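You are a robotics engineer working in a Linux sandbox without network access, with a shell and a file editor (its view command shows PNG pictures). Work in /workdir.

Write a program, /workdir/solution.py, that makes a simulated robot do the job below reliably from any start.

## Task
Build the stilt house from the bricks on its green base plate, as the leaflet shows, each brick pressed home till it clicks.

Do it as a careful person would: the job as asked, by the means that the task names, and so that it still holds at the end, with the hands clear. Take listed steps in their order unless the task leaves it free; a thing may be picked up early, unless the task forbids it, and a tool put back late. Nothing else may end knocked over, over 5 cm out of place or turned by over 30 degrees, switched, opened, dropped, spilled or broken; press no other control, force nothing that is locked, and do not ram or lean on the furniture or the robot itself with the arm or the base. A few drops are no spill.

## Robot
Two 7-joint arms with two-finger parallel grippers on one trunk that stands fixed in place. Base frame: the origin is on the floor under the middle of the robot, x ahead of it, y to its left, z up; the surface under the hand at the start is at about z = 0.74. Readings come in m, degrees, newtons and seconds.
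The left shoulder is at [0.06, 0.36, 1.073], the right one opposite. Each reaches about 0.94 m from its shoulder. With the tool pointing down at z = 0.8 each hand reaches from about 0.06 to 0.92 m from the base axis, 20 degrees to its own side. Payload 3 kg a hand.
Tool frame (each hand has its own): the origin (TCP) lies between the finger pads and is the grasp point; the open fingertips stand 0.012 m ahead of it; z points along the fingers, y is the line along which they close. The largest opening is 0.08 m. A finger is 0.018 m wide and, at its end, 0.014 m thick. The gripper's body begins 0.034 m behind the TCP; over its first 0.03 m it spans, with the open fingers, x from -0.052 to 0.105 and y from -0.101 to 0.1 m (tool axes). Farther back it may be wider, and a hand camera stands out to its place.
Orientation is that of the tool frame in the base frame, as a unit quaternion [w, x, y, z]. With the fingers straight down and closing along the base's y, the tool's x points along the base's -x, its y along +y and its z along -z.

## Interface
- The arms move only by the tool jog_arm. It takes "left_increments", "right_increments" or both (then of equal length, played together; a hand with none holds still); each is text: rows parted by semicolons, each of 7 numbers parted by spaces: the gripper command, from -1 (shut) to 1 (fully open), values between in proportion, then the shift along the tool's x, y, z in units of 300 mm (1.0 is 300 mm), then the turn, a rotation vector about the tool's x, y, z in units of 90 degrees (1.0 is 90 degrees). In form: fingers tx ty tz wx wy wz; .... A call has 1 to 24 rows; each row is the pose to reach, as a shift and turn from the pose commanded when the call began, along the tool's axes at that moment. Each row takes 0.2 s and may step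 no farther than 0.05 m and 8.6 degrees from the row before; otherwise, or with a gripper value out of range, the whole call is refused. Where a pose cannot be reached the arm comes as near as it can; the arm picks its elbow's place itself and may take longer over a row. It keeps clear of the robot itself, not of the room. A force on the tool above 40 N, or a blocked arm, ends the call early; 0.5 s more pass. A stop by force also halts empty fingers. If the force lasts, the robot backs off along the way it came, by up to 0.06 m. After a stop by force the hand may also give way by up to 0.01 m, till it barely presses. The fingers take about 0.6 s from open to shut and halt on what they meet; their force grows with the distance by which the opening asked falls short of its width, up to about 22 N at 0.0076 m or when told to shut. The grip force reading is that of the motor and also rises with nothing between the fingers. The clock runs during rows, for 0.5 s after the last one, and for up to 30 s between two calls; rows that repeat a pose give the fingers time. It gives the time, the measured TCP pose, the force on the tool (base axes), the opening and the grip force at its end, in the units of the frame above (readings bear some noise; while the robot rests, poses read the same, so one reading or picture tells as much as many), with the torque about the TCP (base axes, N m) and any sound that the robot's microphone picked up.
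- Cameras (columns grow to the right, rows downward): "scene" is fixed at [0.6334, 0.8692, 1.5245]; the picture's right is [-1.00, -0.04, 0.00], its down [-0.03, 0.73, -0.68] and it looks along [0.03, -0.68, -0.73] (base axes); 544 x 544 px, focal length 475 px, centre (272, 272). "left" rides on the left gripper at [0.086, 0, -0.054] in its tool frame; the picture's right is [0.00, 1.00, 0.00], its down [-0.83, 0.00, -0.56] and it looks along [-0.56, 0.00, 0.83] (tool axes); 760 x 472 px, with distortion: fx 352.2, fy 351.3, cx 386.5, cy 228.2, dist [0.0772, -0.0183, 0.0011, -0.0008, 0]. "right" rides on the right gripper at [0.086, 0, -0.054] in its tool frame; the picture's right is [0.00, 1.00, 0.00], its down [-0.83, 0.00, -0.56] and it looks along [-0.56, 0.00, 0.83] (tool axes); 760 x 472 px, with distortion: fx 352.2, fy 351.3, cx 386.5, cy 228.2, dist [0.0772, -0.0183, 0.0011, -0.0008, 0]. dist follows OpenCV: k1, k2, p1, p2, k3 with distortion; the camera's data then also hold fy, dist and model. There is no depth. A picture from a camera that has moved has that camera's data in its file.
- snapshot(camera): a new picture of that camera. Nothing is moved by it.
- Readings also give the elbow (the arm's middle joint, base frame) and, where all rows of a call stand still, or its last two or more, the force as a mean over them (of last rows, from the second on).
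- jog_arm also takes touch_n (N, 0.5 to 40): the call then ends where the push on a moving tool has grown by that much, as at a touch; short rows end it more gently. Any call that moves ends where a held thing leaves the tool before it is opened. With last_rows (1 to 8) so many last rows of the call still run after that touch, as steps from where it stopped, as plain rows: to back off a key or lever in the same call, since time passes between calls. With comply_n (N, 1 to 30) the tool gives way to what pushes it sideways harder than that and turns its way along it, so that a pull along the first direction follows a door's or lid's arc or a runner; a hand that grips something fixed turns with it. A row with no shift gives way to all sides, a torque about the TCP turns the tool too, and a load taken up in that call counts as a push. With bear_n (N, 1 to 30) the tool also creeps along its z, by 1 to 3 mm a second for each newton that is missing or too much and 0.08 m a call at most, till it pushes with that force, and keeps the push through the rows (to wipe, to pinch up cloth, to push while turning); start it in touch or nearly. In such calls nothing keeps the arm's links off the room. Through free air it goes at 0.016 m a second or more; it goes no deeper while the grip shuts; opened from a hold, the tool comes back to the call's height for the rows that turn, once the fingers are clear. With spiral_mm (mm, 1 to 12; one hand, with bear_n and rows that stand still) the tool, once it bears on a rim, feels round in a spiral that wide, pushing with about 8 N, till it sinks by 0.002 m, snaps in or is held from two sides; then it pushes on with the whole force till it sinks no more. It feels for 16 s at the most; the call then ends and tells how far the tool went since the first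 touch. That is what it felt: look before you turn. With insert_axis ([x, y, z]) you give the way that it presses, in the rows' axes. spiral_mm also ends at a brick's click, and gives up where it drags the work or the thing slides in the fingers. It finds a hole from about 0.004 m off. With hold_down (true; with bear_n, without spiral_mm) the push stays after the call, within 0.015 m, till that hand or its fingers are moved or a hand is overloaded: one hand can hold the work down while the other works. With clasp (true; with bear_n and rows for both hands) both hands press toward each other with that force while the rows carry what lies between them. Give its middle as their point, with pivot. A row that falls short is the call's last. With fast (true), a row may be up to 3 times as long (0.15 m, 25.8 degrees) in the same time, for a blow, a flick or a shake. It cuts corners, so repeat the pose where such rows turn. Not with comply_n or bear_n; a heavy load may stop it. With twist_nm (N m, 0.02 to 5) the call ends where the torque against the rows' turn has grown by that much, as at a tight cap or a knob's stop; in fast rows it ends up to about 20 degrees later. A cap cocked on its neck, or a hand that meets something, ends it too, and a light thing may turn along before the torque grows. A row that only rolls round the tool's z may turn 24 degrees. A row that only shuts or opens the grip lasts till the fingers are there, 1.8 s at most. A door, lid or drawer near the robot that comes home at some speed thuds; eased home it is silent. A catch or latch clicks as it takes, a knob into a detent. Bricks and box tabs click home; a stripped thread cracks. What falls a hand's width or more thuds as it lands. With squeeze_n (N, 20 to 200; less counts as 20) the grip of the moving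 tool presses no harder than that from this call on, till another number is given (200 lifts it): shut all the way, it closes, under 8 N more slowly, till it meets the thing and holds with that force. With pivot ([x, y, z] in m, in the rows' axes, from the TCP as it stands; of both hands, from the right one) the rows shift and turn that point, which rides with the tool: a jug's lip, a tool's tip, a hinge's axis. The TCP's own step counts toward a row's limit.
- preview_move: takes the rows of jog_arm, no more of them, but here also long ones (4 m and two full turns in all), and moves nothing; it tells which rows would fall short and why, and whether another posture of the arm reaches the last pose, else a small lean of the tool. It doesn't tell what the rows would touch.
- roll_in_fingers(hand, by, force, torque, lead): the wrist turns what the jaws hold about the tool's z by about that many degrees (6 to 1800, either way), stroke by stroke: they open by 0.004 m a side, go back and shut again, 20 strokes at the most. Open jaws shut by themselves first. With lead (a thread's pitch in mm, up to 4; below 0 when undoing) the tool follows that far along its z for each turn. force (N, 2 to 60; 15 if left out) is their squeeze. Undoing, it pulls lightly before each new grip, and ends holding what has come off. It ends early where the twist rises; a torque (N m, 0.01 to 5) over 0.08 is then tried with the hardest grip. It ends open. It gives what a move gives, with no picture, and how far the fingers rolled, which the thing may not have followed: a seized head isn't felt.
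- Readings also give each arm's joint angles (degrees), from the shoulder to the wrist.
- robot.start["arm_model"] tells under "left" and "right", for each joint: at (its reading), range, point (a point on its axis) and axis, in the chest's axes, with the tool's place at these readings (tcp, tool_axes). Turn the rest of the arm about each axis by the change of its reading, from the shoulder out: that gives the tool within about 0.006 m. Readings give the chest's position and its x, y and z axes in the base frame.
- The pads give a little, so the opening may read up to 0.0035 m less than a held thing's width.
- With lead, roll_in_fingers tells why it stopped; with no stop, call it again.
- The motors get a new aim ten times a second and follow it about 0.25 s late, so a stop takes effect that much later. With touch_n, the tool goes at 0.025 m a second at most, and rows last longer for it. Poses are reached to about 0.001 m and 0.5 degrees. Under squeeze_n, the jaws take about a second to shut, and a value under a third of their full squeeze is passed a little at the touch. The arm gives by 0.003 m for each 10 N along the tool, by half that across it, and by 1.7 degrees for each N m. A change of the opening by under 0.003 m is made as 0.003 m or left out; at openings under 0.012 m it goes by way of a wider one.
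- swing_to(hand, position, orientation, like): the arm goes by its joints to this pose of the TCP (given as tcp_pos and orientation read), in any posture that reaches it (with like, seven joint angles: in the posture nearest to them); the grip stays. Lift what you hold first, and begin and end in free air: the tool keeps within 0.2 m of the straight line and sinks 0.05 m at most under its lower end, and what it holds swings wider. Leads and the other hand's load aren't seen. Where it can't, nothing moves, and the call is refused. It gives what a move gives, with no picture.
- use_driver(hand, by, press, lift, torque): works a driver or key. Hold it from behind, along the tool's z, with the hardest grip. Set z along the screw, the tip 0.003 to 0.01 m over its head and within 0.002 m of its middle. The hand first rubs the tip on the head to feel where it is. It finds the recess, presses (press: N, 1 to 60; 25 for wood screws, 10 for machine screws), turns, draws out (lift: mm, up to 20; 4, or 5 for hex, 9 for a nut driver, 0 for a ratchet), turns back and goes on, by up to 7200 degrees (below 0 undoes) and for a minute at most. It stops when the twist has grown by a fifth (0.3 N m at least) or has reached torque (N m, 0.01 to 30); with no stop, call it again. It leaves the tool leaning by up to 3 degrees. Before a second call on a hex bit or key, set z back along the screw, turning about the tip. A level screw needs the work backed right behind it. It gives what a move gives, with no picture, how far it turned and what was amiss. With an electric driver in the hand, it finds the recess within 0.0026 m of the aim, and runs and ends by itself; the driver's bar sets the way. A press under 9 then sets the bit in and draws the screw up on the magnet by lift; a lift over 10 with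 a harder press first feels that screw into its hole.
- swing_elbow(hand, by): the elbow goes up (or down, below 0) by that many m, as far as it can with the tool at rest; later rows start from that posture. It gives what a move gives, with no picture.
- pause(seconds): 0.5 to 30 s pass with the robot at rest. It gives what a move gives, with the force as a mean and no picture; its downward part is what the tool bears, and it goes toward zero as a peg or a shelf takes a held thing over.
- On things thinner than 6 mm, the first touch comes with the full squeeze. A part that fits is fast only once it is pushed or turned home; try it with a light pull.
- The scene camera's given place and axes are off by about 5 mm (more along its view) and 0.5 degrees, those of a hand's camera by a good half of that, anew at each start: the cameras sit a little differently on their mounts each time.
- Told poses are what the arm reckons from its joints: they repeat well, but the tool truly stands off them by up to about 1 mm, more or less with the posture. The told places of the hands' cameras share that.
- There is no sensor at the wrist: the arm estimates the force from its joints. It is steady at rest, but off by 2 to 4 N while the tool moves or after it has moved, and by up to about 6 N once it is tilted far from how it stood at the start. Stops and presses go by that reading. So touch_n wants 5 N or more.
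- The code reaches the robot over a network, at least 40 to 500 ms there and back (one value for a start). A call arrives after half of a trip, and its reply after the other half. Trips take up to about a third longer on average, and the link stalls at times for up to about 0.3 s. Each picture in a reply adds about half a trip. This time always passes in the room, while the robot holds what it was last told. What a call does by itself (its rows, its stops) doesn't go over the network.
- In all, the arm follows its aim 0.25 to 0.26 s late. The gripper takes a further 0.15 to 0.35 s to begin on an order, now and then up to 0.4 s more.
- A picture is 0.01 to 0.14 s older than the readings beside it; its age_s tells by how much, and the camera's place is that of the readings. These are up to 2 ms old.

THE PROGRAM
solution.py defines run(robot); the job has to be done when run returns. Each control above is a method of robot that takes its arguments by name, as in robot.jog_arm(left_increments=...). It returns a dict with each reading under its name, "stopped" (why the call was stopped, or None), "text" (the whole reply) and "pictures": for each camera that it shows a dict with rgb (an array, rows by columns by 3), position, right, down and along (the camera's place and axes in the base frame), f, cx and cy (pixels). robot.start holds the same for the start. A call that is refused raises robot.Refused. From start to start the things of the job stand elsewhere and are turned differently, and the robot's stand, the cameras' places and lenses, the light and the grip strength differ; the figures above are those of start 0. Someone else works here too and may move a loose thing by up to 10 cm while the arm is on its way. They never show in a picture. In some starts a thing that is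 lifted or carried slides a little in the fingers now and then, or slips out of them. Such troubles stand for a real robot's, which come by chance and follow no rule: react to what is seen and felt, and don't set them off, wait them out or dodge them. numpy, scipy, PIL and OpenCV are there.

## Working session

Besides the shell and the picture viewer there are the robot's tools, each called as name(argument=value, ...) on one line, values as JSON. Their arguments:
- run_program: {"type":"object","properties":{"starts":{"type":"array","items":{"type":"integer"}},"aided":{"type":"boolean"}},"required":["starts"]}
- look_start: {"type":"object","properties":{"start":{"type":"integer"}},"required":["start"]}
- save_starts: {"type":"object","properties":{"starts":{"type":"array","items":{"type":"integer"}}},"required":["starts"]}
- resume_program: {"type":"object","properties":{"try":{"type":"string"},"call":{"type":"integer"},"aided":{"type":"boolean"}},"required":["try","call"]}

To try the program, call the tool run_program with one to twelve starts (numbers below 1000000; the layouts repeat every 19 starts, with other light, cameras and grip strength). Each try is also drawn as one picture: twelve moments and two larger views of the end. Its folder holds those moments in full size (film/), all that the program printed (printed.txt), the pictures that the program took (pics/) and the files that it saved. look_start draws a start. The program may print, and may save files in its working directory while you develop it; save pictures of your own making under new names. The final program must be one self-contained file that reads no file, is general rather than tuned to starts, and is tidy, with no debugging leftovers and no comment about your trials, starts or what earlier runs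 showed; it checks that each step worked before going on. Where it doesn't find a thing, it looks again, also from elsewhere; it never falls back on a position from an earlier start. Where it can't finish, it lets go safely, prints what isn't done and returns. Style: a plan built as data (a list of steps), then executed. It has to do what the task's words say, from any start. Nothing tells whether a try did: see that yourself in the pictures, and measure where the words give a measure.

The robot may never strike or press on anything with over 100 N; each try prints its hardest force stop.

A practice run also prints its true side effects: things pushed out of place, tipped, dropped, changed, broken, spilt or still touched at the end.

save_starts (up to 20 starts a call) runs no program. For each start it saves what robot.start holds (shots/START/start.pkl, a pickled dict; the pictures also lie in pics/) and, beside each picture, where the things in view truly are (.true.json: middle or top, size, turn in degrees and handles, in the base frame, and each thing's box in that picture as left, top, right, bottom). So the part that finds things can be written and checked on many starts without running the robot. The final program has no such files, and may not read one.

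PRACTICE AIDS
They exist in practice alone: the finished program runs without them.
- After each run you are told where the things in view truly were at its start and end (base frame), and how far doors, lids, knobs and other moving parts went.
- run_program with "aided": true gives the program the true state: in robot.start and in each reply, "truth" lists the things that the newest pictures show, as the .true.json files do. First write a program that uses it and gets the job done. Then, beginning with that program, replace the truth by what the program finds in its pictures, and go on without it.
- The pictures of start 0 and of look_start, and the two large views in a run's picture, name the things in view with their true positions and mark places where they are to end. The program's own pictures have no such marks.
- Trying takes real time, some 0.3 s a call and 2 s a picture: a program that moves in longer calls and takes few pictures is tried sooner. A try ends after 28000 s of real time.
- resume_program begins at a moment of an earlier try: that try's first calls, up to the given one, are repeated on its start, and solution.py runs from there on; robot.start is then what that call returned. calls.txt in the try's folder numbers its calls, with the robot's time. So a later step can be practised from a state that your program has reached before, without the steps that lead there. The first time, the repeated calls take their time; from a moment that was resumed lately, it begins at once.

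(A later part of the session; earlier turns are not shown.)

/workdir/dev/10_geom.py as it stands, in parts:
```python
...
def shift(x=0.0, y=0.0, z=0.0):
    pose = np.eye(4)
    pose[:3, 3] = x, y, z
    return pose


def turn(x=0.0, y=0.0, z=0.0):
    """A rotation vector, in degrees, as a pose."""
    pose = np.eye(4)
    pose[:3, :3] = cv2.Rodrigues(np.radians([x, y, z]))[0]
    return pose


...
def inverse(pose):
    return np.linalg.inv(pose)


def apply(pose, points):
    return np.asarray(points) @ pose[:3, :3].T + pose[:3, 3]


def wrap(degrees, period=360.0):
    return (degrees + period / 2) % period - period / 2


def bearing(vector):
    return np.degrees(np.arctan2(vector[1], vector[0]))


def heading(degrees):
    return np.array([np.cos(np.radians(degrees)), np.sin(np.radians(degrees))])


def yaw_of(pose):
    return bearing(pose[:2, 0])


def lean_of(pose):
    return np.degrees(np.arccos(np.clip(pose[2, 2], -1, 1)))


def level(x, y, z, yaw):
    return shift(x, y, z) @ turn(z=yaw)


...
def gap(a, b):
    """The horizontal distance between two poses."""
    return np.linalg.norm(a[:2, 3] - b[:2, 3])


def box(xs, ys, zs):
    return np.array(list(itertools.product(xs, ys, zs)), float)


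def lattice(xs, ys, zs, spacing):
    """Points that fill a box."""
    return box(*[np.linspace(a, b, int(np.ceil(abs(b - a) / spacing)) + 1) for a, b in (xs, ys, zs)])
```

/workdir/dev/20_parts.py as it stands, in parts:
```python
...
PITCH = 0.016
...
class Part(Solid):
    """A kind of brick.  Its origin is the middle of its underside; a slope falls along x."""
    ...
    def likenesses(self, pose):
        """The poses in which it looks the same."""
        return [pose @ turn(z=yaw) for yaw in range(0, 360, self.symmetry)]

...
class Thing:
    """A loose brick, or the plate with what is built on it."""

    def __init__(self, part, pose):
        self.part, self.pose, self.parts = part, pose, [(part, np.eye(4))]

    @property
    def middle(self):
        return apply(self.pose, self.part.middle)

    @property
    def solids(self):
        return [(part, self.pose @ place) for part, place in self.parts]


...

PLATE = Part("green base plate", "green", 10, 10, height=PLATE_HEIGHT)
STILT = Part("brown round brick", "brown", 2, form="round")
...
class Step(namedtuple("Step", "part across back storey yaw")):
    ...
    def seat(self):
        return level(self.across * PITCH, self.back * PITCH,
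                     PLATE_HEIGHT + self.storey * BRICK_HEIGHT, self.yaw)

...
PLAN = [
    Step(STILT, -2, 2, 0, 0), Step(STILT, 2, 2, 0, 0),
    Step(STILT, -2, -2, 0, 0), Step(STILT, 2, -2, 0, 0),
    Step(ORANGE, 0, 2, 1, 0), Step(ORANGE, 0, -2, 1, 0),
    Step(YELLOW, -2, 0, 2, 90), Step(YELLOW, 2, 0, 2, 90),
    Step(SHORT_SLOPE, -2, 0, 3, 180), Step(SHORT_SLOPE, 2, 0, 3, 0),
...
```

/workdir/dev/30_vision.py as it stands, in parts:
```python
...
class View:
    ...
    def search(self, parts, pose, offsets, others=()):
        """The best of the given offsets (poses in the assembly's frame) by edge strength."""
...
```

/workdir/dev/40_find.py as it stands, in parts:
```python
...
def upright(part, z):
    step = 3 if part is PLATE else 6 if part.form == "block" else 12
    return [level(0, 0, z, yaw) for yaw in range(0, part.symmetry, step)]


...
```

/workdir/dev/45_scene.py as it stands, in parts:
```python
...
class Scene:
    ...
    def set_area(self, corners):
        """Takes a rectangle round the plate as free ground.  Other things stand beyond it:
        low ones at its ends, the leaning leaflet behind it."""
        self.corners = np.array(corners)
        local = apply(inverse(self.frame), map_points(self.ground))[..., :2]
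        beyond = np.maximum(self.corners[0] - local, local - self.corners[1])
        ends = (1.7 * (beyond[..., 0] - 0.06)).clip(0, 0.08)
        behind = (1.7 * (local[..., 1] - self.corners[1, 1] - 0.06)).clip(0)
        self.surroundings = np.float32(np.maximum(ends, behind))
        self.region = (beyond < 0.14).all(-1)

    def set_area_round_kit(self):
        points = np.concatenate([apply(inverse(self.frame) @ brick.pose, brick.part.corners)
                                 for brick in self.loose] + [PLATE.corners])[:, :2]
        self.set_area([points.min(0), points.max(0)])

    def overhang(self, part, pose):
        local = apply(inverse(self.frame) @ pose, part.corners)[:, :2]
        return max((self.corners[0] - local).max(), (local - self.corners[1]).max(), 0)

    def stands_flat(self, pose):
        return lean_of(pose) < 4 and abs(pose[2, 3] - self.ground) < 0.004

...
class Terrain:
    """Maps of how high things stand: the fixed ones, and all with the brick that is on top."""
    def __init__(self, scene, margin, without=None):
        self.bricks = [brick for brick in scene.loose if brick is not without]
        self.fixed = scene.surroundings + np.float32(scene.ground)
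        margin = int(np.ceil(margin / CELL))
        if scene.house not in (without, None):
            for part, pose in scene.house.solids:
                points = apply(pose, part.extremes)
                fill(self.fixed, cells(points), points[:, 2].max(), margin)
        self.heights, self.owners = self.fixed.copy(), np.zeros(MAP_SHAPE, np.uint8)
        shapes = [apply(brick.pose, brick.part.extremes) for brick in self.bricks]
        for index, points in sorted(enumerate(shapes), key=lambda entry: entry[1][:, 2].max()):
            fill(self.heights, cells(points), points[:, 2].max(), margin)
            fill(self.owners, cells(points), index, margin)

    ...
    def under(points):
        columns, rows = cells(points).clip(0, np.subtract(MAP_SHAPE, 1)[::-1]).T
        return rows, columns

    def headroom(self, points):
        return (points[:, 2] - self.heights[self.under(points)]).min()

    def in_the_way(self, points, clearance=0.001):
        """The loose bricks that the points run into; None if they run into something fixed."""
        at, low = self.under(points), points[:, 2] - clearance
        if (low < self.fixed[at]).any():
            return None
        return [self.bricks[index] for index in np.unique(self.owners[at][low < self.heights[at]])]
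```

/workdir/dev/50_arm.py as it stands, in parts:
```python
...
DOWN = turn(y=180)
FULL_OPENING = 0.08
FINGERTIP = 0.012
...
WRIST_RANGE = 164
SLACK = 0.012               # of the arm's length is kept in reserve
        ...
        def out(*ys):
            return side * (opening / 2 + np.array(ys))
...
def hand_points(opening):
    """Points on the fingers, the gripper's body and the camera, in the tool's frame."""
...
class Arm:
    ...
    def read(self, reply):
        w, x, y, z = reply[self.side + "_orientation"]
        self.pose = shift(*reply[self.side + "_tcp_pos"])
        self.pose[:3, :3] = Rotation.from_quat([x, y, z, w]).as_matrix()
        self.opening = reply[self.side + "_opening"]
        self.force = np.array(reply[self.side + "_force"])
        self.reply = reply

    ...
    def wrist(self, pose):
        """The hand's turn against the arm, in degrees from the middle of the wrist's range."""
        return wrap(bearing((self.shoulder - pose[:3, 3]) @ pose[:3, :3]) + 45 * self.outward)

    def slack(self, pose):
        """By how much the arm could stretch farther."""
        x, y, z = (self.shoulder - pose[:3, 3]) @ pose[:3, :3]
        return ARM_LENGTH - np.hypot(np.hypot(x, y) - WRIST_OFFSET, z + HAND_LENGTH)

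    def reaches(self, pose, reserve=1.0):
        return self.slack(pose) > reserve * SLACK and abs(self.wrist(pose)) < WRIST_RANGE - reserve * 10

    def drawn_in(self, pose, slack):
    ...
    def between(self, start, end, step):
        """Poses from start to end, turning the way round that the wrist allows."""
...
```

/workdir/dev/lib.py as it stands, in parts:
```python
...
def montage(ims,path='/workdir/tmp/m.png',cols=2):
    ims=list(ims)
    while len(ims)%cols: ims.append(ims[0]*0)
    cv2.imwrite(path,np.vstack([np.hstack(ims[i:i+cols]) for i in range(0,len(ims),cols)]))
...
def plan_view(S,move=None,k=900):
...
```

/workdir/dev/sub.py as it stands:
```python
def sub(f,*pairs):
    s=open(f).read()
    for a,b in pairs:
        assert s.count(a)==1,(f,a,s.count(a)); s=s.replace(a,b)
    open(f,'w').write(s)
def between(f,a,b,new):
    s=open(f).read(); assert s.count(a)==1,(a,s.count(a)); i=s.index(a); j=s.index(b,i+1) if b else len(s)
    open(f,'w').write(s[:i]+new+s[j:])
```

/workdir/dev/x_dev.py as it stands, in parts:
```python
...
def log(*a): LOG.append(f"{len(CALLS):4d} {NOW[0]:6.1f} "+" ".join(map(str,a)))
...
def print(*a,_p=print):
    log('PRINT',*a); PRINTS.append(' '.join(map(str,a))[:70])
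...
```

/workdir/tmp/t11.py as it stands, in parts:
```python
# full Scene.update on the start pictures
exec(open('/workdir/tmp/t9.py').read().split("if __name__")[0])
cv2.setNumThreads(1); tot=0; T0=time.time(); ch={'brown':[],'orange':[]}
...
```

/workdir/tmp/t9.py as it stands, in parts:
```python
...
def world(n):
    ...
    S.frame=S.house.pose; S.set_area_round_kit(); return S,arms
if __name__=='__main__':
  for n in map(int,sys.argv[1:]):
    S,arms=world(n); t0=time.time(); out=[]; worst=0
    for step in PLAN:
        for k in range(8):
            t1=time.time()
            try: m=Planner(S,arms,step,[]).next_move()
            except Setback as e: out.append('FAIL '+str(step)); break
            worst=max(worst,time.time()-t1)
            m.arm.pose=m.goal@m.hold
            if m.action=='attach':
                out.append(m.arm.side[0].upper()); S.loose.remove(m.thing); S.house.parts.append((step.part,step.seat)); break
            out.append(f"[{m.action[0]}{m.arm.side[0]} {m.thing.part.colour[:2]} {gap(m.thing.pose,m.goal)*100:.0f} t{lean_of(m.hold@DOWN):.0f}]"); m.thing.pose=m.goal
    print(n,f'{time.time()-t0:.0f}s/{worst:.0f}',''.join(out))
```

View /workdir/tmp/m.png

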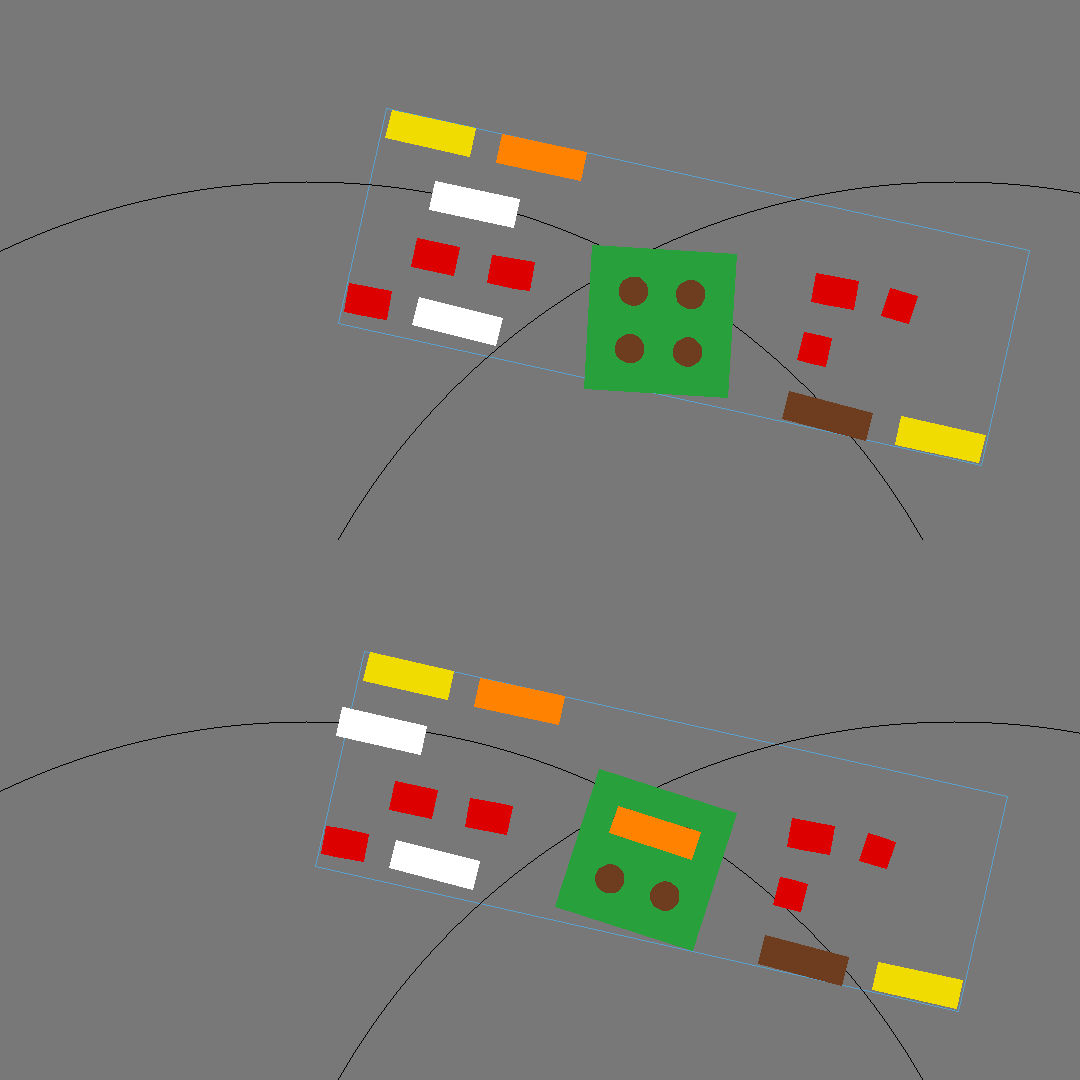

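```bash
cd /workdir && cat > dev/presses.py <<'E'
import re,sys,glob
for f in sorted(sum((glob.glob(f'/workdir/runs/{a}/log.txt') for a in sys.argv[1:]),[])):
    L=open(f).read().split('\n'); out=[]
    for i,l in enumerate(L):
        if '  press ' in l:
            st=re.findall(r'(-?\d+)(\*?)/(-?[\d.]+)',l); k=[j for j,s in enumerate(st) if s[1]]
            pre=max([int(s[0]) for s in st[:k[0] if k else None]]+[0]); m=re.search(r'dH \[([^\]]*)',L[i+1]); dz=float(m.group(1).split()[1]) if m else 0
            out.append(f"{pre}{'' if k else '!'}"+(f"({-dz:.0f})" if dz<-1.5 else ''))
    print(f.split('/')[-2],*out)
E
python3 dev/presses.py '010_start[07]' '012*'; grep -h "  press" runs/012_start4/log.txt | sed -n '1p;5p;7p;12p;13p;17p' | cut -c13-110
```

```text
010_start0 14 12 12 17 20 23 22 21 11 10 25 24 19 17 40(3) 22 25
010_start7 10 10 12 9 20 17 19 21 8 9 19 18 26(3) 17 14 15 22
012_start1 11 11 11 9 20
012_start2 14 11 9 10 19 18 18 19 10 8 24 24 19 17 17 16 21
012_start3 10 10 10 11 16 19 17 18 8 11 21 18 16 17 19 18 20
012_start4 13 12 11 8 18 20 20 19 10 11 23 25 17 16 20 15 23
012_start5 14 10 10 10 18 20 20 20 9 12 22 21 17 18 20 15 20
012_start6 15 10 12 12 21
012_start8 12 14 13 11 19 20 22 17 10 11 22 26 22 19 20 18 23
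012_start9 10 11 9 10 19 20 22 20 10 11 24 20 20 19 18 15 26
  press True 8/-0.3 13/-1.2 15*/-3.5 19/-3.5 5/-3.5 drift [-0.01 -0.08  3.5  -0.23 -0.23 -0.11]
  press True 8/-0.1 13/-0.3 18/-0.4 19*/-3.2 24/-3.4 4/-3.4 drift [-0.11  0.18  3.4   0.   -0.32 -
  press True 10/-0.3 15/-0.5 20/-0.7 21*/-3.4 27/-3.5 4/-3.5 drift [ 0.3   0.51  3.5   0.12 -0.11 
  press True 11/-0.2 15/-0.3 19/-0.5 25/-1.1 26*/-3.5 27/-3.6 4/-3.7 drift [-0.04  0.09  3.7  -0.1
  press True 8/-0.3 13/-0.5 17/-0.8 18*/-3.5 22/-3.6 4/-3.7 drift [ 0.2  -0.03  3.7   0.4   0.41  
  press True 8/-0.4 14/-0.7 19/-1.0 23/-1.1 23*/-3.9 28/-4.0 4/-4.0 drift [ 0.19 -0.31  4.    0.23
```

```bash
cd /workdir && (grep -B3 -A1 "press.* 40/" runs/010_start0/log.txt; grep -B2 -A1 "press.* 26/" runs/010_start7/log.txt) | sed 's/  */ /g' | cut -c1-210
```

```text
 474 836.4 sight res3 rel [ 0.47 0.4 29.23 -0.36 -0.67 -0.76] tool [ 0.49 -0.32] aside 0.94 dH [ 0.34 -0.55 0.63] dP [-0.32 0.03 0.3 0.04] [0.89, 0.9, 0.93]
 484 848.6 sight res3 rel [-0.56 -0.59 4.61 0.28 -0.42 0.01] tool [-0.6 0.56] aside 0.83 dH [-0.1 -0.23 0.3 ] dP [ 0.06 0.16 -0.15 -0. ] [0.9, 0.91, 0.94]
 494 861.5 ! ['heard: click, pop'] [0.715, 0.2149, 0.8505] [0.9, 0.1, 4.0] 0.0312
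 494 861.5 press False 11/-0.3 16/-0.4 21/-0.4 27/-0.5 30/-0.6 31/-1.3 32/-1.4 33/-1.5 40/-6.9 4*/-6.8 drift [ 1.11 -1.92 6.8 -0.62 0.52 -0.32]
 496 862.8 sight res3 rel [ 0.55 -0.12 0.56 -0.43 -1.06 0.1 ] tool [0.55 0.12] aside 0.56 dH [ 0.04 -2.72 0.1 ] dP [-0.57 -1.52 -0.05 0.69] [0.42, 0.89, 0.94]
 281 445.4 sight yeb12 rel [ 1.19 -0.3 28.59 -0.02 -0.15 0.09] tool [1.13 0.31] aside 1.26 dH [ 0.62 -0.02 0.26] dP [-0.03 -0.17 0.07 0.01] [0.97, 0.97, 0.85]
 291 456.1 sight yeb12 rel [ 0.23 -0.03 3.81 -0.01 -0.18 -0.07] tool [0.22 0.03] aside 0.26 dH [0.26 0.12 0.03] dP [ 0.15 -0.34 0.18 0.19] [0.95, 0.95, 0.86]
 297 464.1 press True 12/-0.4 17/-0.7 21/-0.9 22*/-3.7 26/-3.9 4/-3.9 drift [-0.2 0.03 3.9 -0.18 -0.37 -0.11]
 299 465.2 sight yeb12 rel [ 0.34 -0.05 0.31 0.07 -0.2 -0.05] tool [0.33 0.05] aside 0.36 dH [-0.09 -0.34 0.38] dP [ 0.23 0.5 -0.05 0.01] [0.94, 0.94, 0.87]
--
 401 614.8 sight whb12 rel [-1.89 -0.18 29.75 -0.43 -0.32 0.51] tool [-1.82 0.29] aside 2.1 dH [-0.64 0.22 0.19] dP [-0.48 0.18 0.28 -0.36] [0.91, 0.91, 0.94]
 406 620.1 sight whb12 rel [ 0.19 0.65 4.34 0.04 -0.19 0.09] tool [ 0.18 -0.67] aside 0.75 dH [-0.01 -0.29 0.08] dP [ 0.05 -0.15 0.1 0.01] [0.96, 0.96, 0.91]
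 412 628.1 press True 8/-1.2 13/-1.2 18/-1.3 20*/-4.4 26/-4.5 4/-4.5 drift [-0.14 0.17 4.5 -0.09 0.07 0.41]
 414 629.3 sight whb12 rel [ 0.38 -0.12 0.17 -0.07 -0.16 -0.01] tool [0.38 0.11] aside 0.39 dH [ 0.01 -0.13 -0.09] dP [ 0.31 -0.45 -0.19 0.03] [0.94, 0.94, 0.88]
--
 426 650.3 sight res3 rel [ 0.41 0.28 30.19 -0.06 0.2 0.01] tool [-0.37 0.17] aside 0.51 dH [ 0.61 -0.35 0.12] dP [ 0.15 0.02 0.17 -0.02] [0.96, 0.96, 0.94]
 436 661.1 sight res3 rel [-0.6 0.19 4.36 0.14 0.2 -0.06] tool [0.61 0.19] aside 0.64 dH [-0.3 -0.21 -0.04] dP [-0.39 0.05 0.04 -0. ] [0.99, 0.99, 0.94]
 443 670.1 press True 10/-0.3 16/-0.3 20/-0.3 26/-0.4 19*/-6.5 27/-7.1 6/-7.1 drift [-0.69 0.64 7.1 -0.14 -0.18 -0. ]
 445 671.3 sight res3 rel [ 0.19 0.09 0.04 -0.1 -0.16 -0.04] tool [-0.19 0.09] aside 0.23 dH [-0.09 -2.69 -0.16] dP [ 0.16 -0.79 -0.07 0.18] [0.4, 0.98, 0.93]
--
 563 865.5 sight brb12 rel [ 1.71 0.08 29.62 -0.02 0.02 -0.12] tool [1.58 0.08] aside 1.75 dH [ 0.53 -0.53 0.24] dP [-0.24 0.92 -0.43 0.1 ] [0.92, 0.92, 0.93]
 572 875.4 sight brb12 rel [ 0.23 0.03 3.67 -0.05 0.1 -0.06] tool [ 0.21 -0.01] aside 0.26 dH [ 0.09 -0.14 -0. ] dP [0.02 0.21 0.08 0.03] [0.92, 0.92, 0.9]
 578 883.4 press True 10/-0.2 16/-0.4 22/-0.6 21*/-3.2 26/-3.4 6/-3.4 drift [-0.09 -0.05 3.4 0.14 -0.21 -0. ]
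 580 884.6 sight brb12 rel [-0.09 0.03 0.17 -0.02 0.32 -0.06] tool [-0.09 -0.03] aside 0.12 dH [-0.19 0.26 0.08] dP [ 0.25 0.29 -0.16 0.04] [0.91, 0.92, 0.89]
```

```bash
cd /workdir && cp -r dev dev_bak1 && cat > dev/60_plan.py <<'E'
# ---------------------------------------------------------------- choosing the next move

GRIP_HEIGHT = 0.019         # of the TCP over the underside of a held brick
TILTS = (0, 15, 30, 40, -15, -27)

# An arm takes a thing, with the tool at `hold` in the thing's frame, to the pose `goal`.
Move = namedtuple("Move", "cost swept blockers action arm thing hold goal", defaults=[None] * 5)


def cheapest(moves):
    return min(filter(None, moves), key=lambda move: (len(move.blockers), move.cost), default=None)


def followed_by(move, sequel):
    """The move, burdened with the cost of its sequel and with what is in the sequel's way."""
    return move and sequel and move._replace(
        cost=move.cost + sequel.cost, swept=move.swept + sequel.swept,
        blockers=move.blockers + [brick for brick in sequel.blockers if brick not in move.blockers])


def opening_for(part, hold):
    return round(np.ptp(part.extremes @ hold[:3, 1]) + 0.0145, 3)


def fits_hand(part, hold):
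    return apply(inverse(hold), part.extremes)[:, 2].min() > -0.031 and opening_for(part, hold) < 0.075


@functools.lru_cache(None)
def grips(part, tilts=(0,)):
    """Poses of the tool on top of a brick, across its width; a tilt raises the camera."""
    holds = [level(0, 0, GRIP_HEIGHT - 0.00003 * abs(tilt), yaw) @ turn(y=tilt) @ DOWN
             for tilt in tilts for yaw in range(0, 360, 30 if part.form == "round" else 180)]
    return [hold for hold in holds if fits_hand(part, hold)]


def rough_grips(brick):
    """Poses of the tool on a brick that lies anyhow, closing level with the ground."""
    part, axes = brick.part, brick.pose[:3, :3].T
    if part.form == "round":
        axes = [axes[2], heading(bearing(axes[2]) + 90)]
    yaws = [bearing(axis) + side for axis in axes if np.hypot(*axis[:2]) > 0.7 for side in (90, -90)]
    for yaw, tilt, along in box(yaws, TILTS, (0, -0.03, 0.03) if part.form == "block" else [0]):
        x, y, z = apply(brick.pose @ shift(along), part.middle)
        tool = level(x, y, max(z + 0.004, brick.foot + 0.018), yaw) @ turn(y=tilt) @ DOWN
        across = apply(inverse(tool) @ brick.pose, part.extremes)[:, 1]
        hold = inverse(brick.pose) @ tool @ shift(y=(across.min() + across.max()) / 2)
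        if fits_hand(part, hold):
            yield hold


def work_left(part, pose):
    """About how many more turns a brick needs to stand upright, if it is let go like this."""
    def off(axis):
        return np.degrees(np.arccos(np.clip(pose[2, :3] @ axis, -1, 1)))

    lean, on_end = off((0, 0, 1)), off((1, 0, 0))
    halfway = {"round": abs(lean - 90), "slope": min(on_end, off((0, 1, 0)), off((0, -1, 0))),
               "block": 4 * min(on_end, 180 - on_end)}[part.form]
    return lean / 100 if lean < 45 else 1 + halfway / 100 if halfway < 22 else 2


class Planner:
    """Finds the move that brings a step of the plan nearer, from what is known right now.

    Moves that only prepare another take a function `then`: it gives that other move for a
    pose of the thing, or None if the pose won't do.
    """

    def __init__(self, scene, arms, step=None, failures=()):
        self.scene, self.arms, self.step, self.failures = scene, arms, step, failures
        self.terrain = functools.lru_cache(4)(lambda without: Terrain(scene, 0.004, without))
        self.spots = functools.lru_cache(4)(self.find_spots)

    def next_move(self):
        """The simplest move that has nothing in its way, or else one that makes way for one."""
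        queue = [(self.choices(), [])]
        for moves, waiting in itertools.islice(queue, 25):
            blocked = []
            for move in filter(None, moves):
                if not move.blockers:
                    return move
                blocked.append(waiting + [move])
            for chain in sorted(blocked, key=lambda chain: len(chain[-1].blockers)):
                keep_out = [points for move in chain for points in move.swept]
                queue += [(self.clearings(brick, keep_out), chain) for brick in chain[-1].blockers
                          if all(move.thing is not brick for move in chain)]
        return None

    def choices(self):
        """The best move of each sort, the simplest sort first."""
        house = self.scene.house
        for brick in self.scene.loose:
            if np.abs(apply(inverse(house.pose), brick.middle)[:2]).max() < PLATE.half[0] + PITCH:
                yield from self.clearings(brick, [apply(house.pose, PLATE.bulk)])
        for arms in (2, 1):
            if self.arms_in_reach(house.pose, SLACK) < arms and (arms == 1 or self.step.storey < 3):
                yield self.drag(house, functools.partial(self.build_at, arms))
        bricks = [brick for brick in self.scene.loose if brick.part is self.step.part]
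        standing = [brick for brick in bricks if lean_of(brick.pose) < 40]
        yield cheapest(self.attach(brick, brick.pose) for brick in standing)
        for sort, then in ((self.relay, self.attach), (self.drag, self.attach), (self.drag, self.take)):
            yield cheapest(sort(brick, functools.partial(then, brick)) for brick in standing)
        for brick in bricks:
            if not self.scene.stands_flat(brick.pose):
                yield self.turn_over(brick)
                yield self.drag(brick, functools.partial(self.lie_nearer, brick))

    def clearings(self, brick, keep_out):
        """Moves that take a brick away from the given clouds of points."""
        points = np.concatenate(keep_out)
        tree = cKDTree(points[points[:, 2] < brick.middle[2] + 0.025, :2])

        def rest(margin, pose):
            if tree.query(apply(pose, brick.part.bulk)[:, :2])[0].min() < margin:
                return None
            return Move(3 * max(0, 0.18 - gap(pose, self.scene.house.pose)), [], [])

        yield self.relay(brick, functools.partial(rest, 0.014))
        if not self.scene.stands_flat(brick.pose):
            yield self.turn_over(brick)
        yield self.drag(brick, functools.partial(rest, 0.022))

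    # ---- what may follow a move

    def arms_in_reach(self, pose, slack):
        """How many arms reach all seats that are left, with the plate at this pose."""
        return sum(all(arm.slack(pose @ step.seat @ shift(z=GRIP_HEIGHT) @ DOWN) > slack
                       for step in PLAN[PLAN.index(self.step):]) for arm in self.arms)

    def build_at(self, arms, pose):
        return Move(0, [], []) if self.arms_in_reach(pose, 1.8 * SLACK) >= arms else None

    def attach(self, brick, pose):
        """Takes the brick from the given pose straight to its seat."""
        seats = brick.part.likenesses(self.scene.house.pose @ self.step.seat)
        return cheapest(self.weigh("attach", arm, brick, hold, pose, seat)
                        for arm in self.arms for hold in grips(brick.part)
                        if arm.reaches(pose @ hold, 1 if pose is brick.pose else 2) for seat in seats)

    def take(self, brick, pose):
        """Lifts the brick from the given pose, if it can't be lifted from where it is."""
        there, here = (cheapest(self.weigh("relay", arm, brick, hold, start, start) for arm in self.arms
                                for hold in grips(brick.part) if arm.reaches(start @ hold, reserve))
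                       for start, reserve in ((pose, 2), (brick.pose, 1)))
        return None if here and not here.blockers else there

    def lie_nearer(self, brick, pose):
        """Lets the brick lie more within reach, or farther from the house."""
        there, here = (min(gap(start, self.scene.house.pose) - 0.12,
                           max(arm.slack(shift(*start[:3, 3]) @ DOWN) for arm in self.arms))
                       for start in (pose, brick.pose))
        return Move(0, [], []) if there > here + 0.04 else None

    # ---- the moves

    def weigh(self, action, arm, thing, hold, start, goal):
        """The move with its cost and the bricks in its way; None if it can't be made."""
        tools = start @ hold, goal @ hold
        if not all(arm.reaches(tool) for tool in tools):
            return None
        if action == "drag":
            points = apply(start, np.r_[apply(hold, hand_points(0)), thing.part.bulk])
            way = np.linspace(0, (goal - start)[:3, 3], int(gap(start, goal) / 0.015) + 3)[1:]
            swept = np.concatenate(points + way[:, None])
        else:
            points = hand_points(opening_for(thing.part, hold))
            swept = np.concatenate([apply(tool, points) for tool in tools])
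        blockers = self.terrain(thing).in_the_way(swept)
        if blockers is None:
            return None
        failures = sum(move.action == action and move.arm is arm and np.allclose(move.hold, hold, atol=0.1)
                       for move in self.failures)
        cost = (gap(start, goal) + 0.3 * gap(arm.pose, start) + 0.2 * failures
                + 0.0005 * abs(arm.wrist(tools[0]) - arm.wrist(tools[1]))
                + sum(0.002 * lean_of(tool @ DOWN) + 4 * max(0, 0.03 - arm.slack(tool)) for tool in tools)
                + 0.002 * abs(wrap(bearing(hold[:2, 1]), 90)) + np.linalg.norm(hold[:2, 3]))
        return Move(cost, [swept], blockers, action, arm, thing, hold, goal)

    def find_spots(self, brick):
        """Places to stand a brick on: the free ones first, and those on its way to the house."""
        terrain, scene, spots = Terrain(self.scene, 0.012, brick), self.scene, []
        for (x, y, z), yaw in itertools.product(scene.places(), range(0, brick.part.symmetry, 45)):
            pose = level(x, y, z, yaw_of(scene.frame) + yaw)
            points = apply(pose, brick.part.bulk)
            blockers = terrain.in_the_way(points)
            if blockers is not None and len(blockers) < 2 and not scene.overhang(brick.part, pose):
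                detour = gap(pose, brick.pose) + gap(pose, scene.house.pose)
                spots.append(Move(0.1 * detour, [points], blockers, goal=pose))
        return sorted(spots, key=lambda spot: (len(spot.blockers), spot.cost))

    def carries(self, brick, takes, then, start=None):
        """Yields moves of a brick to spots that will do, till there are enough to choose from."""
        enough = 40
        for spot in self.spots(brick):
            sequel = followed_by(then(spot.goal), spot)
            move = sequel and followed_by(cheapest(
                self.weigh("relay", arm, brick, hold, like if start is None else start, like)
                for arm, hold in takes for like in brick.part.likenesses(spot.goal)), sequel)
            if move:
                yield move
                enough -= 0.1 if move.blockers else 1
                if enough < 0:
                    return

    def put_down(self, arm):
        """Stands what an arm holds on a free spot nearby."""
        brick, hold = Thing(arm.load.part, arm.pose @ arm.load.pose), inverse(arm.load.pose)
        return cheapest(self.carries(brick, [(arm, hold)], lambda pose: Move(gap(pose, brick.pose), [], [])))

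    def relay(self, brick, then):
        """Stands the brick on another spot."""
        takes = filter(None, (self.weigh("relay", arm, brick, hold, brick.pose, brick.pose)
                              for hold in grips(brick.part, TILTS) for arm in self.arms))
        takes = sorted(takes, key=lambda move: (len(move.blockers), lean_of(move.hold @ DOWN)))[:24]
        takes = [(move.arm, move.hold) for move in takes]
        return cheapest(self.carries(brick, takes, then, brick.pose)) if takes else None

    def turn_over(self, brick):
        """Lays a fallen brick on open ground, turned so that it comes to rest nearer upright."""
        part, places, moves = brick.part, self.terrain(brick).roomiest(self.scene.places()), []
        takes = filter(None, (self.weigh("turn", arm, brick, hold, brick.pose, brick.pose)
                              for hold in rough_grips(brick) for arm in self.arms))
        ways = [(take, turn(y=tilt) @ DOWN @ inverse(take.hold)) for take in takes for tilt in range(-45, 51, 5)]
        for take, stance in sorted(ways, key=lambda way: work_left(part, way[1]) + 0.5 * len(way[0].blockers)):
            stance = resting(part, stance)
            if apply(stance @ take.hold, hand_points(FULL_OPENING))[:, 2].min() > 0.002 and len(moves) < 12:
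                goals = (level(*place, yaw) @ stance for place in places for yaw in range(0, 360, 45))
                move = cheapest(self.weigh("turn", take.arm, brick, take.hold, brick.pose, goal)
                                for goal in goals if self.has_room(brick, goal))
                moves += [move._replace(cost=move.cost + 3 * work_left(part, stance))] if move else []
        useful = [move for move in moves if int(work_left(part, move.goal)) < max(1, int(work_left(part, brick.pose)))]
        return cheapest(useful or moves)

    def has_room(self, brick, pose):
        points = apply(pose, brick.part.bulk) * [1, 1, 0] + [0, 0, self.scene.ground + 0.001]
        return self.terrain(brick).headroom(points) > 0 and not self.scene.overhang(brick.part, pose)

    def touches(self, thing, arm):
        """Poses of the shut, leaning fingers with their edge on top of a thing."""
        tops = [summit(*thing.solids[-1])]
        if thing.part is PLATE:
            tops += [apply(side, [4 * PITCH, 0, PLATE.studs[0, 2]]) for side in PLATE.likenesses(thing.pose)]
        azimuth = arm.azimuth(thing.pose)
        yaw = azimuth + wrap(yaw_of(thing.pose) - azimuth, 90)
        tools = [level(*top, yaw + askew) @ turn(y=-pitch) @ DOWN
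                 @ shift(-0.009, 0, -FINGERTIP) @ turn(z=flip) for top in tops
                 for askew in (0, -30, 30, -60, 60) for pitch in (15, 25, 35, 45) for flip in (0, 180)]
        return [inverse(thing.pose) @ tool for tool in tools if arm.reaches(tool)]

    def drag(self, thing, then):
        """Slides a thing over the ground with a fingertip."""
        allowed, sequels = self.scene.overhang(thing.part, thing.pose), []
        for direction in range(0, 360, 5 if thing.part is PLATE else 15):
            slides = [Move(3 * distance, [], [], goal=shift(*distance * heading(direction)) @ thing.pose)
                      for distance in np.arange(0.015, 0.2, 0.0075)]
            sequels.append(cheapest(followed_by(slide, then(slide.goal)) for slide in slides
                                    if self.scene.overhang(thing.part, slide.goal) <= allowed))
        return cheapest(followed_by(self.weigh("drag", arm, thing, hold, thing.pose, sequel.goal), sequel)
                        for arm in self.arms for hold in self.touches(thing, arm)
                        for sequel in sequels if sequel)


E
cat > tmp/e.py <<'E'
exec(open('/workdir/dev/sub.py').read())
sub('dev/20_parts.py',('''    @property
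    def solids(self):''','''    @property
    def foot(self):
        return apply(self.pose, self.part.extremes)[:, 2].min()

    @property
    def solids(self):'''),
('''PLATE = Part(''','''def resting(part, pose):
    """The pose, moved so that the part's middle is over the origin and its lowest point at z = 0."""
    return shift(*-apply(pose, part.middle)[:2], -apply(pose, part.extremes)[:, 2].min()) @ pose


def summit(part, pose):
    """The middle of what stands highest of a part."""
    points = apply(pose, np.r_[part.corners, part.studs])
    return points[points[:, 2] > points[:, 2].max() - 0.002].mean(0)


PLATE = Part('''))
sub('dev/45_scene.py',('''        self.set_area([points.min(0), points.max(0)])
''','''        self.set_area([points.min(0) - 0.008, points.max(0) + 0.008])

    def places(self):
        """Points all over the free ground."""
        inner = self.corners + np.array([[1], [-1]]) * PITCH
        return apply(self.frame, lattice(*inner.T, (0, 0), 0.014))
'''),
('''        self.fixed = scene.surroundings + np.float32(scene.ground)
''','''        self.ground = min(scene.ground, without.foot) if without else scene.ground
        self.fixed = scene.surroundings + np.float32(self.ground)
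'''),
('''    def in_the_way(''','''    def roomiest(self, places):
        """Some places that lie far from all that stands on the ground, and from each other."""
        room = cv2.distanceTransform(np.uint8(self.heights < self.ground + 0.002), cv2.DIST_L2, 5)
        chosen = []
        for place in places[np.argsort(-room[self.under(places)])]:
            if len(chosen) < 24 and all(np.linalg.norm(place - other) > 0.04 for other in chosen):
                chosen.append(place)
        return chosen

    def in_the_way('''),
('beyond[..., 0] - 0.06','beyond[..., 0] - 0.052'),('self.corners[1, 1] - 0.06','self.corners[1, 1] - 0.052'))
sub('dev/50_arm.py',('''        return self.slack(pose) > reserve * SLACK and abs(self.wrist(pose)) < WRIST_RANGE - reserve * 10
''','''        return (self.slack(pose) > reserve * SLACK and pose[2, 2] < -0.6
                and abs(self.wrist(pose)) < WRIST_RANGE - reserve * 10)
'''))
between('tmp/t9.py',"if __name__",None,'''if __name__=='__main__':
  for n in map(int,sys.argv[1:]):
    S,arms=world(n%19); t0=time.time(); out=[]; worst=0; rng=np.random.default_rng(n); when=rng.integers(0,9) if n>18 else -1
    for i,step in enumerate(PLAN):
        if i==when:
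            while True:
                b=(S.loose+[S.house]*3)[rng.integers(len(S.loose)+3)]; p=shift(*rng.uniform(.03,.1)*heading(rng.uniform(0,360)))@b.pose@turn(z=rng.uniform(-20,20))
                if Terrain(S,.004,b).headroom(apply(p,b.part.bulk))>0 and S.overhang(b.part,p)<.025: b.pose=p; break
            out.append('<'+b.part.colour[:2]+'>')
        for k in range(12):
            t1=time.time()
            m=Planner(S,arms,step,[]).next_move()
            if m is None: break
            worst=max(worst,time.time()-t1)
            m.arm.pose=m.goal@m.hold
            if m.action=='attach':
                out.append(m.arm.side[0].upper()); S.loose.remove(m.thing); S.house.parts.append((step.part,step.seat)); break
            out.append(f"[{m.action[0]}{m.arm.side[0]} {m.thing.part.colour[:2]}{gap(m.thing.pose,m.goal)*100:.0f}]"); k=3 if m.action=='drag' else .7
            m.thing.pose=m.goal@level(*rng.normal(0,.001*k,2),0,rng.normal(0,k*1.5))
        if len(S.house.parts)<i+2: out.append('FAIL'); montage([plan_view(S)],f'tmp/fail{n}.png',1); break
    o=''.join(out)
    print(n,f'{time.time()-t0:.0f}s/{worst:.0f}',o if 'FAIL' in o or os.environ.get('V') else o.count('['),flush=True)
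''')
E
python3 tmp/e.py; export OMP_NUM_THREADS=1 V=1; (python3 tmp/t9.py 0 1 2 3 7 & python3 tmp/t9.py 6 10 12 16 9; wait)
```

```text
6 4s/1 [dl gr7]LRR[rl br24]LR[rl wh4][dl or7]LR[rl wh11][dl ye7]LRRLLLRLLL
0 8s/2 LL[rr br22]L[rr br24]LLLLL[rr re3]L[rr re9]LLLLLL[dr re1][rr re2]LL
10 8s/4 [dl gr5]R[dl gr4]RL[rl br23]LR[rl wh6][dl or9]LR[dl wh10][dl ye8]LRRL[dl wh3]LLRLLR
1 4s/1 [dr gr8]LRR[rl br22]LR[rl wh7][rl re3][dl or8]LR[rl wh11][dl ye8]LRRLLLRL[dl re5][rl re2]LR
12 2s/1 [dl gr7]LRRLR[rl wh4][dl or7]LR[rl wh11][dl ye7]LRRLLLRLLL
16 4s/2 [dl gr6]LRLRR[rl wh4][dl or7]LR[rl wh11][dl ye7]LRRLLLRLLL
2 8s/3 [dl gr6]RR[dl gr2]L[rl br23]LR[dl wh4][rl re9][dl or10]LR[dl wh9][dl ye10]LRRLLLRLLR
9 7s/2 LL[rr br24]L[rr br25]LLLLL[rl re2]L[rl re9][rl re0]LLLLLL[dl re1]LL
3 20s/4 [dl gr2]LL[rr br25]LR[rr or35]L[dl or2][dl or1]L[rl ye44]L[dl ye2][dl ye1]L[rr re1]L[rr re11]LLLLLLRL
7 5s/1 LL[rr br25]L[rr br22]LLLLLL[rl re3]LLLLLL[rl re2]LL
```

```bash
cd /workdir && cat > tmp/e.py <<'E'
exec(open('/workdir/dev/sub.py').read())
sub('dev/60_plan.py',
('''        self.terrain = functools.lru_cache(4)(lambda without: Terrain(scene, 0.004, without))
''','''        self.terrain = functools.lru_cache(6)(lambda without, margin=0.004: Terrain(scene, margin, without))
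'''),
('''        for sort, then in ((self.relay, self.attach), (self.drag, self.attach), (self.drag, self.take)):
            yield cheapest(sort(brick, functools.partial(then, brick)) for brick in standing)
''','''        for sort, then in ((self.relay, self.attach), (self.drag, self.attach), (self.drag, self.take)):
            yield cheapest(sort(brick, functools.partial(self.with_leeway, then, brick)) for brick in standing)
'''),
('''    def arms_in_reach(''','''    def with_leeway(self, sort, brick, pose):
        """A move from a pose that the brick will come to only roughly."""
        move = sort(brick, pose)
        points = move and apply(pose @ move.hold, hand_points(opening_for(brick.part, move.hold)))
        blockers = move and self.terrain(brick, 0.009).in_the_way(points)
        return None if blockers is None else followed_by(move, Move(0, [], blockers))

    def arms_in_reach('''),
('functools.partial(rest, 0.014)','functools.partial(rest, 0.016)'),
('''        terrain, scene, spots = Terrain(self.scene, 0.012, brick), self.scene, []''','''        terrain, scene, spots = self.terrain(brick, 0.012), self.scene, []'''))
E
python3 tmp/e.py; export OMP_NUM_THREADS=1 V=1; (python3 tmp/t9.py 0 1 2 3 & python3 tmp/t9.py 10 9 4 5 8; wait)
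```

```text
0 8s/2 LL[rr br22]L[rr br24]LLLLL[rr re2]L[rr re12]LLLLLL[dl re2][rr re2]LL
10 8s/3 [dl gr5]R[dl gr4]RL[rl br23]LR[rl wh6][rl re5][dl or8]LR[dl wh10][dl ye10]LRRL[dl wh2]LLRLLR
1 4s/1 [dr gr8]LRR[rl br22]LR[rl wh7][rl re5][dl or8]LR[rl wh16][dl ye12]LRRL[rl wh4]LLRLLR
9 6s/2 LL[rr br24]L[rr br25]LLLLL[rl re2]L[rl re8]LLLLLL[dl re1]LL
2 6s/3 [dl gr6]RR[dl gr2]L[rl br23]LR[dl wh6][rl re5][dl or10]LR[dl wh17][dl ye12]LRRL[dl wh7]LLRLLR
4 14s/2 LL[rr br22]L[rr br24]LL[rr or20]LL[rr ye1]L[rr re1]L[rr re11]LLLLLL[rr re4]LL
3 20s/3 [dl gr2]LL[rr br25]LR[rr or35]L[dl or2][dl or1]L[rl ye44]L[dl ye2]L[rr re1]L[rr re11]LLLLLLRL
5 13s/3 LL[rr br22]L[rr br24]LLLLL[rr re2]L[rr re8]LLLLLL[rr re2]LL
8 12s/2 LL[rr br22]L[rr br24]LL[rr or19]LL[rr ye25]L[rr re1]L[rr re11]LLLLLL[rr re5]LL
```

```bash
cd /workdir && cat > tmp/t21.py <<'E'
exec(open('/workdir/tmp/t9.py').read().replace("            m.arm.pose=m.goal@m.hold\n","            m.arm.pose=m.goal@m.hold\n            if m.action=='drag' and m.thing.part is not PLATE: IMS.append(plan_view(S,m._replace(swept=np.concatenate(m.swept)),700)[60:360]); a=Planner(S,arms,step).attach(m.thing,m.thing.pose); print(a and [b.part.name for b in a.blockers])\n").replace("if __name__","IMS=[]\nif __name__"))
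montage(IMS[:4])
E
OMP_NUM_THREADS=1 python3 tmp/t21.py 0 3
```

```text
None
0 9s/2 6
None
['white two-by-six brick']
None
3 20s/3 9
```

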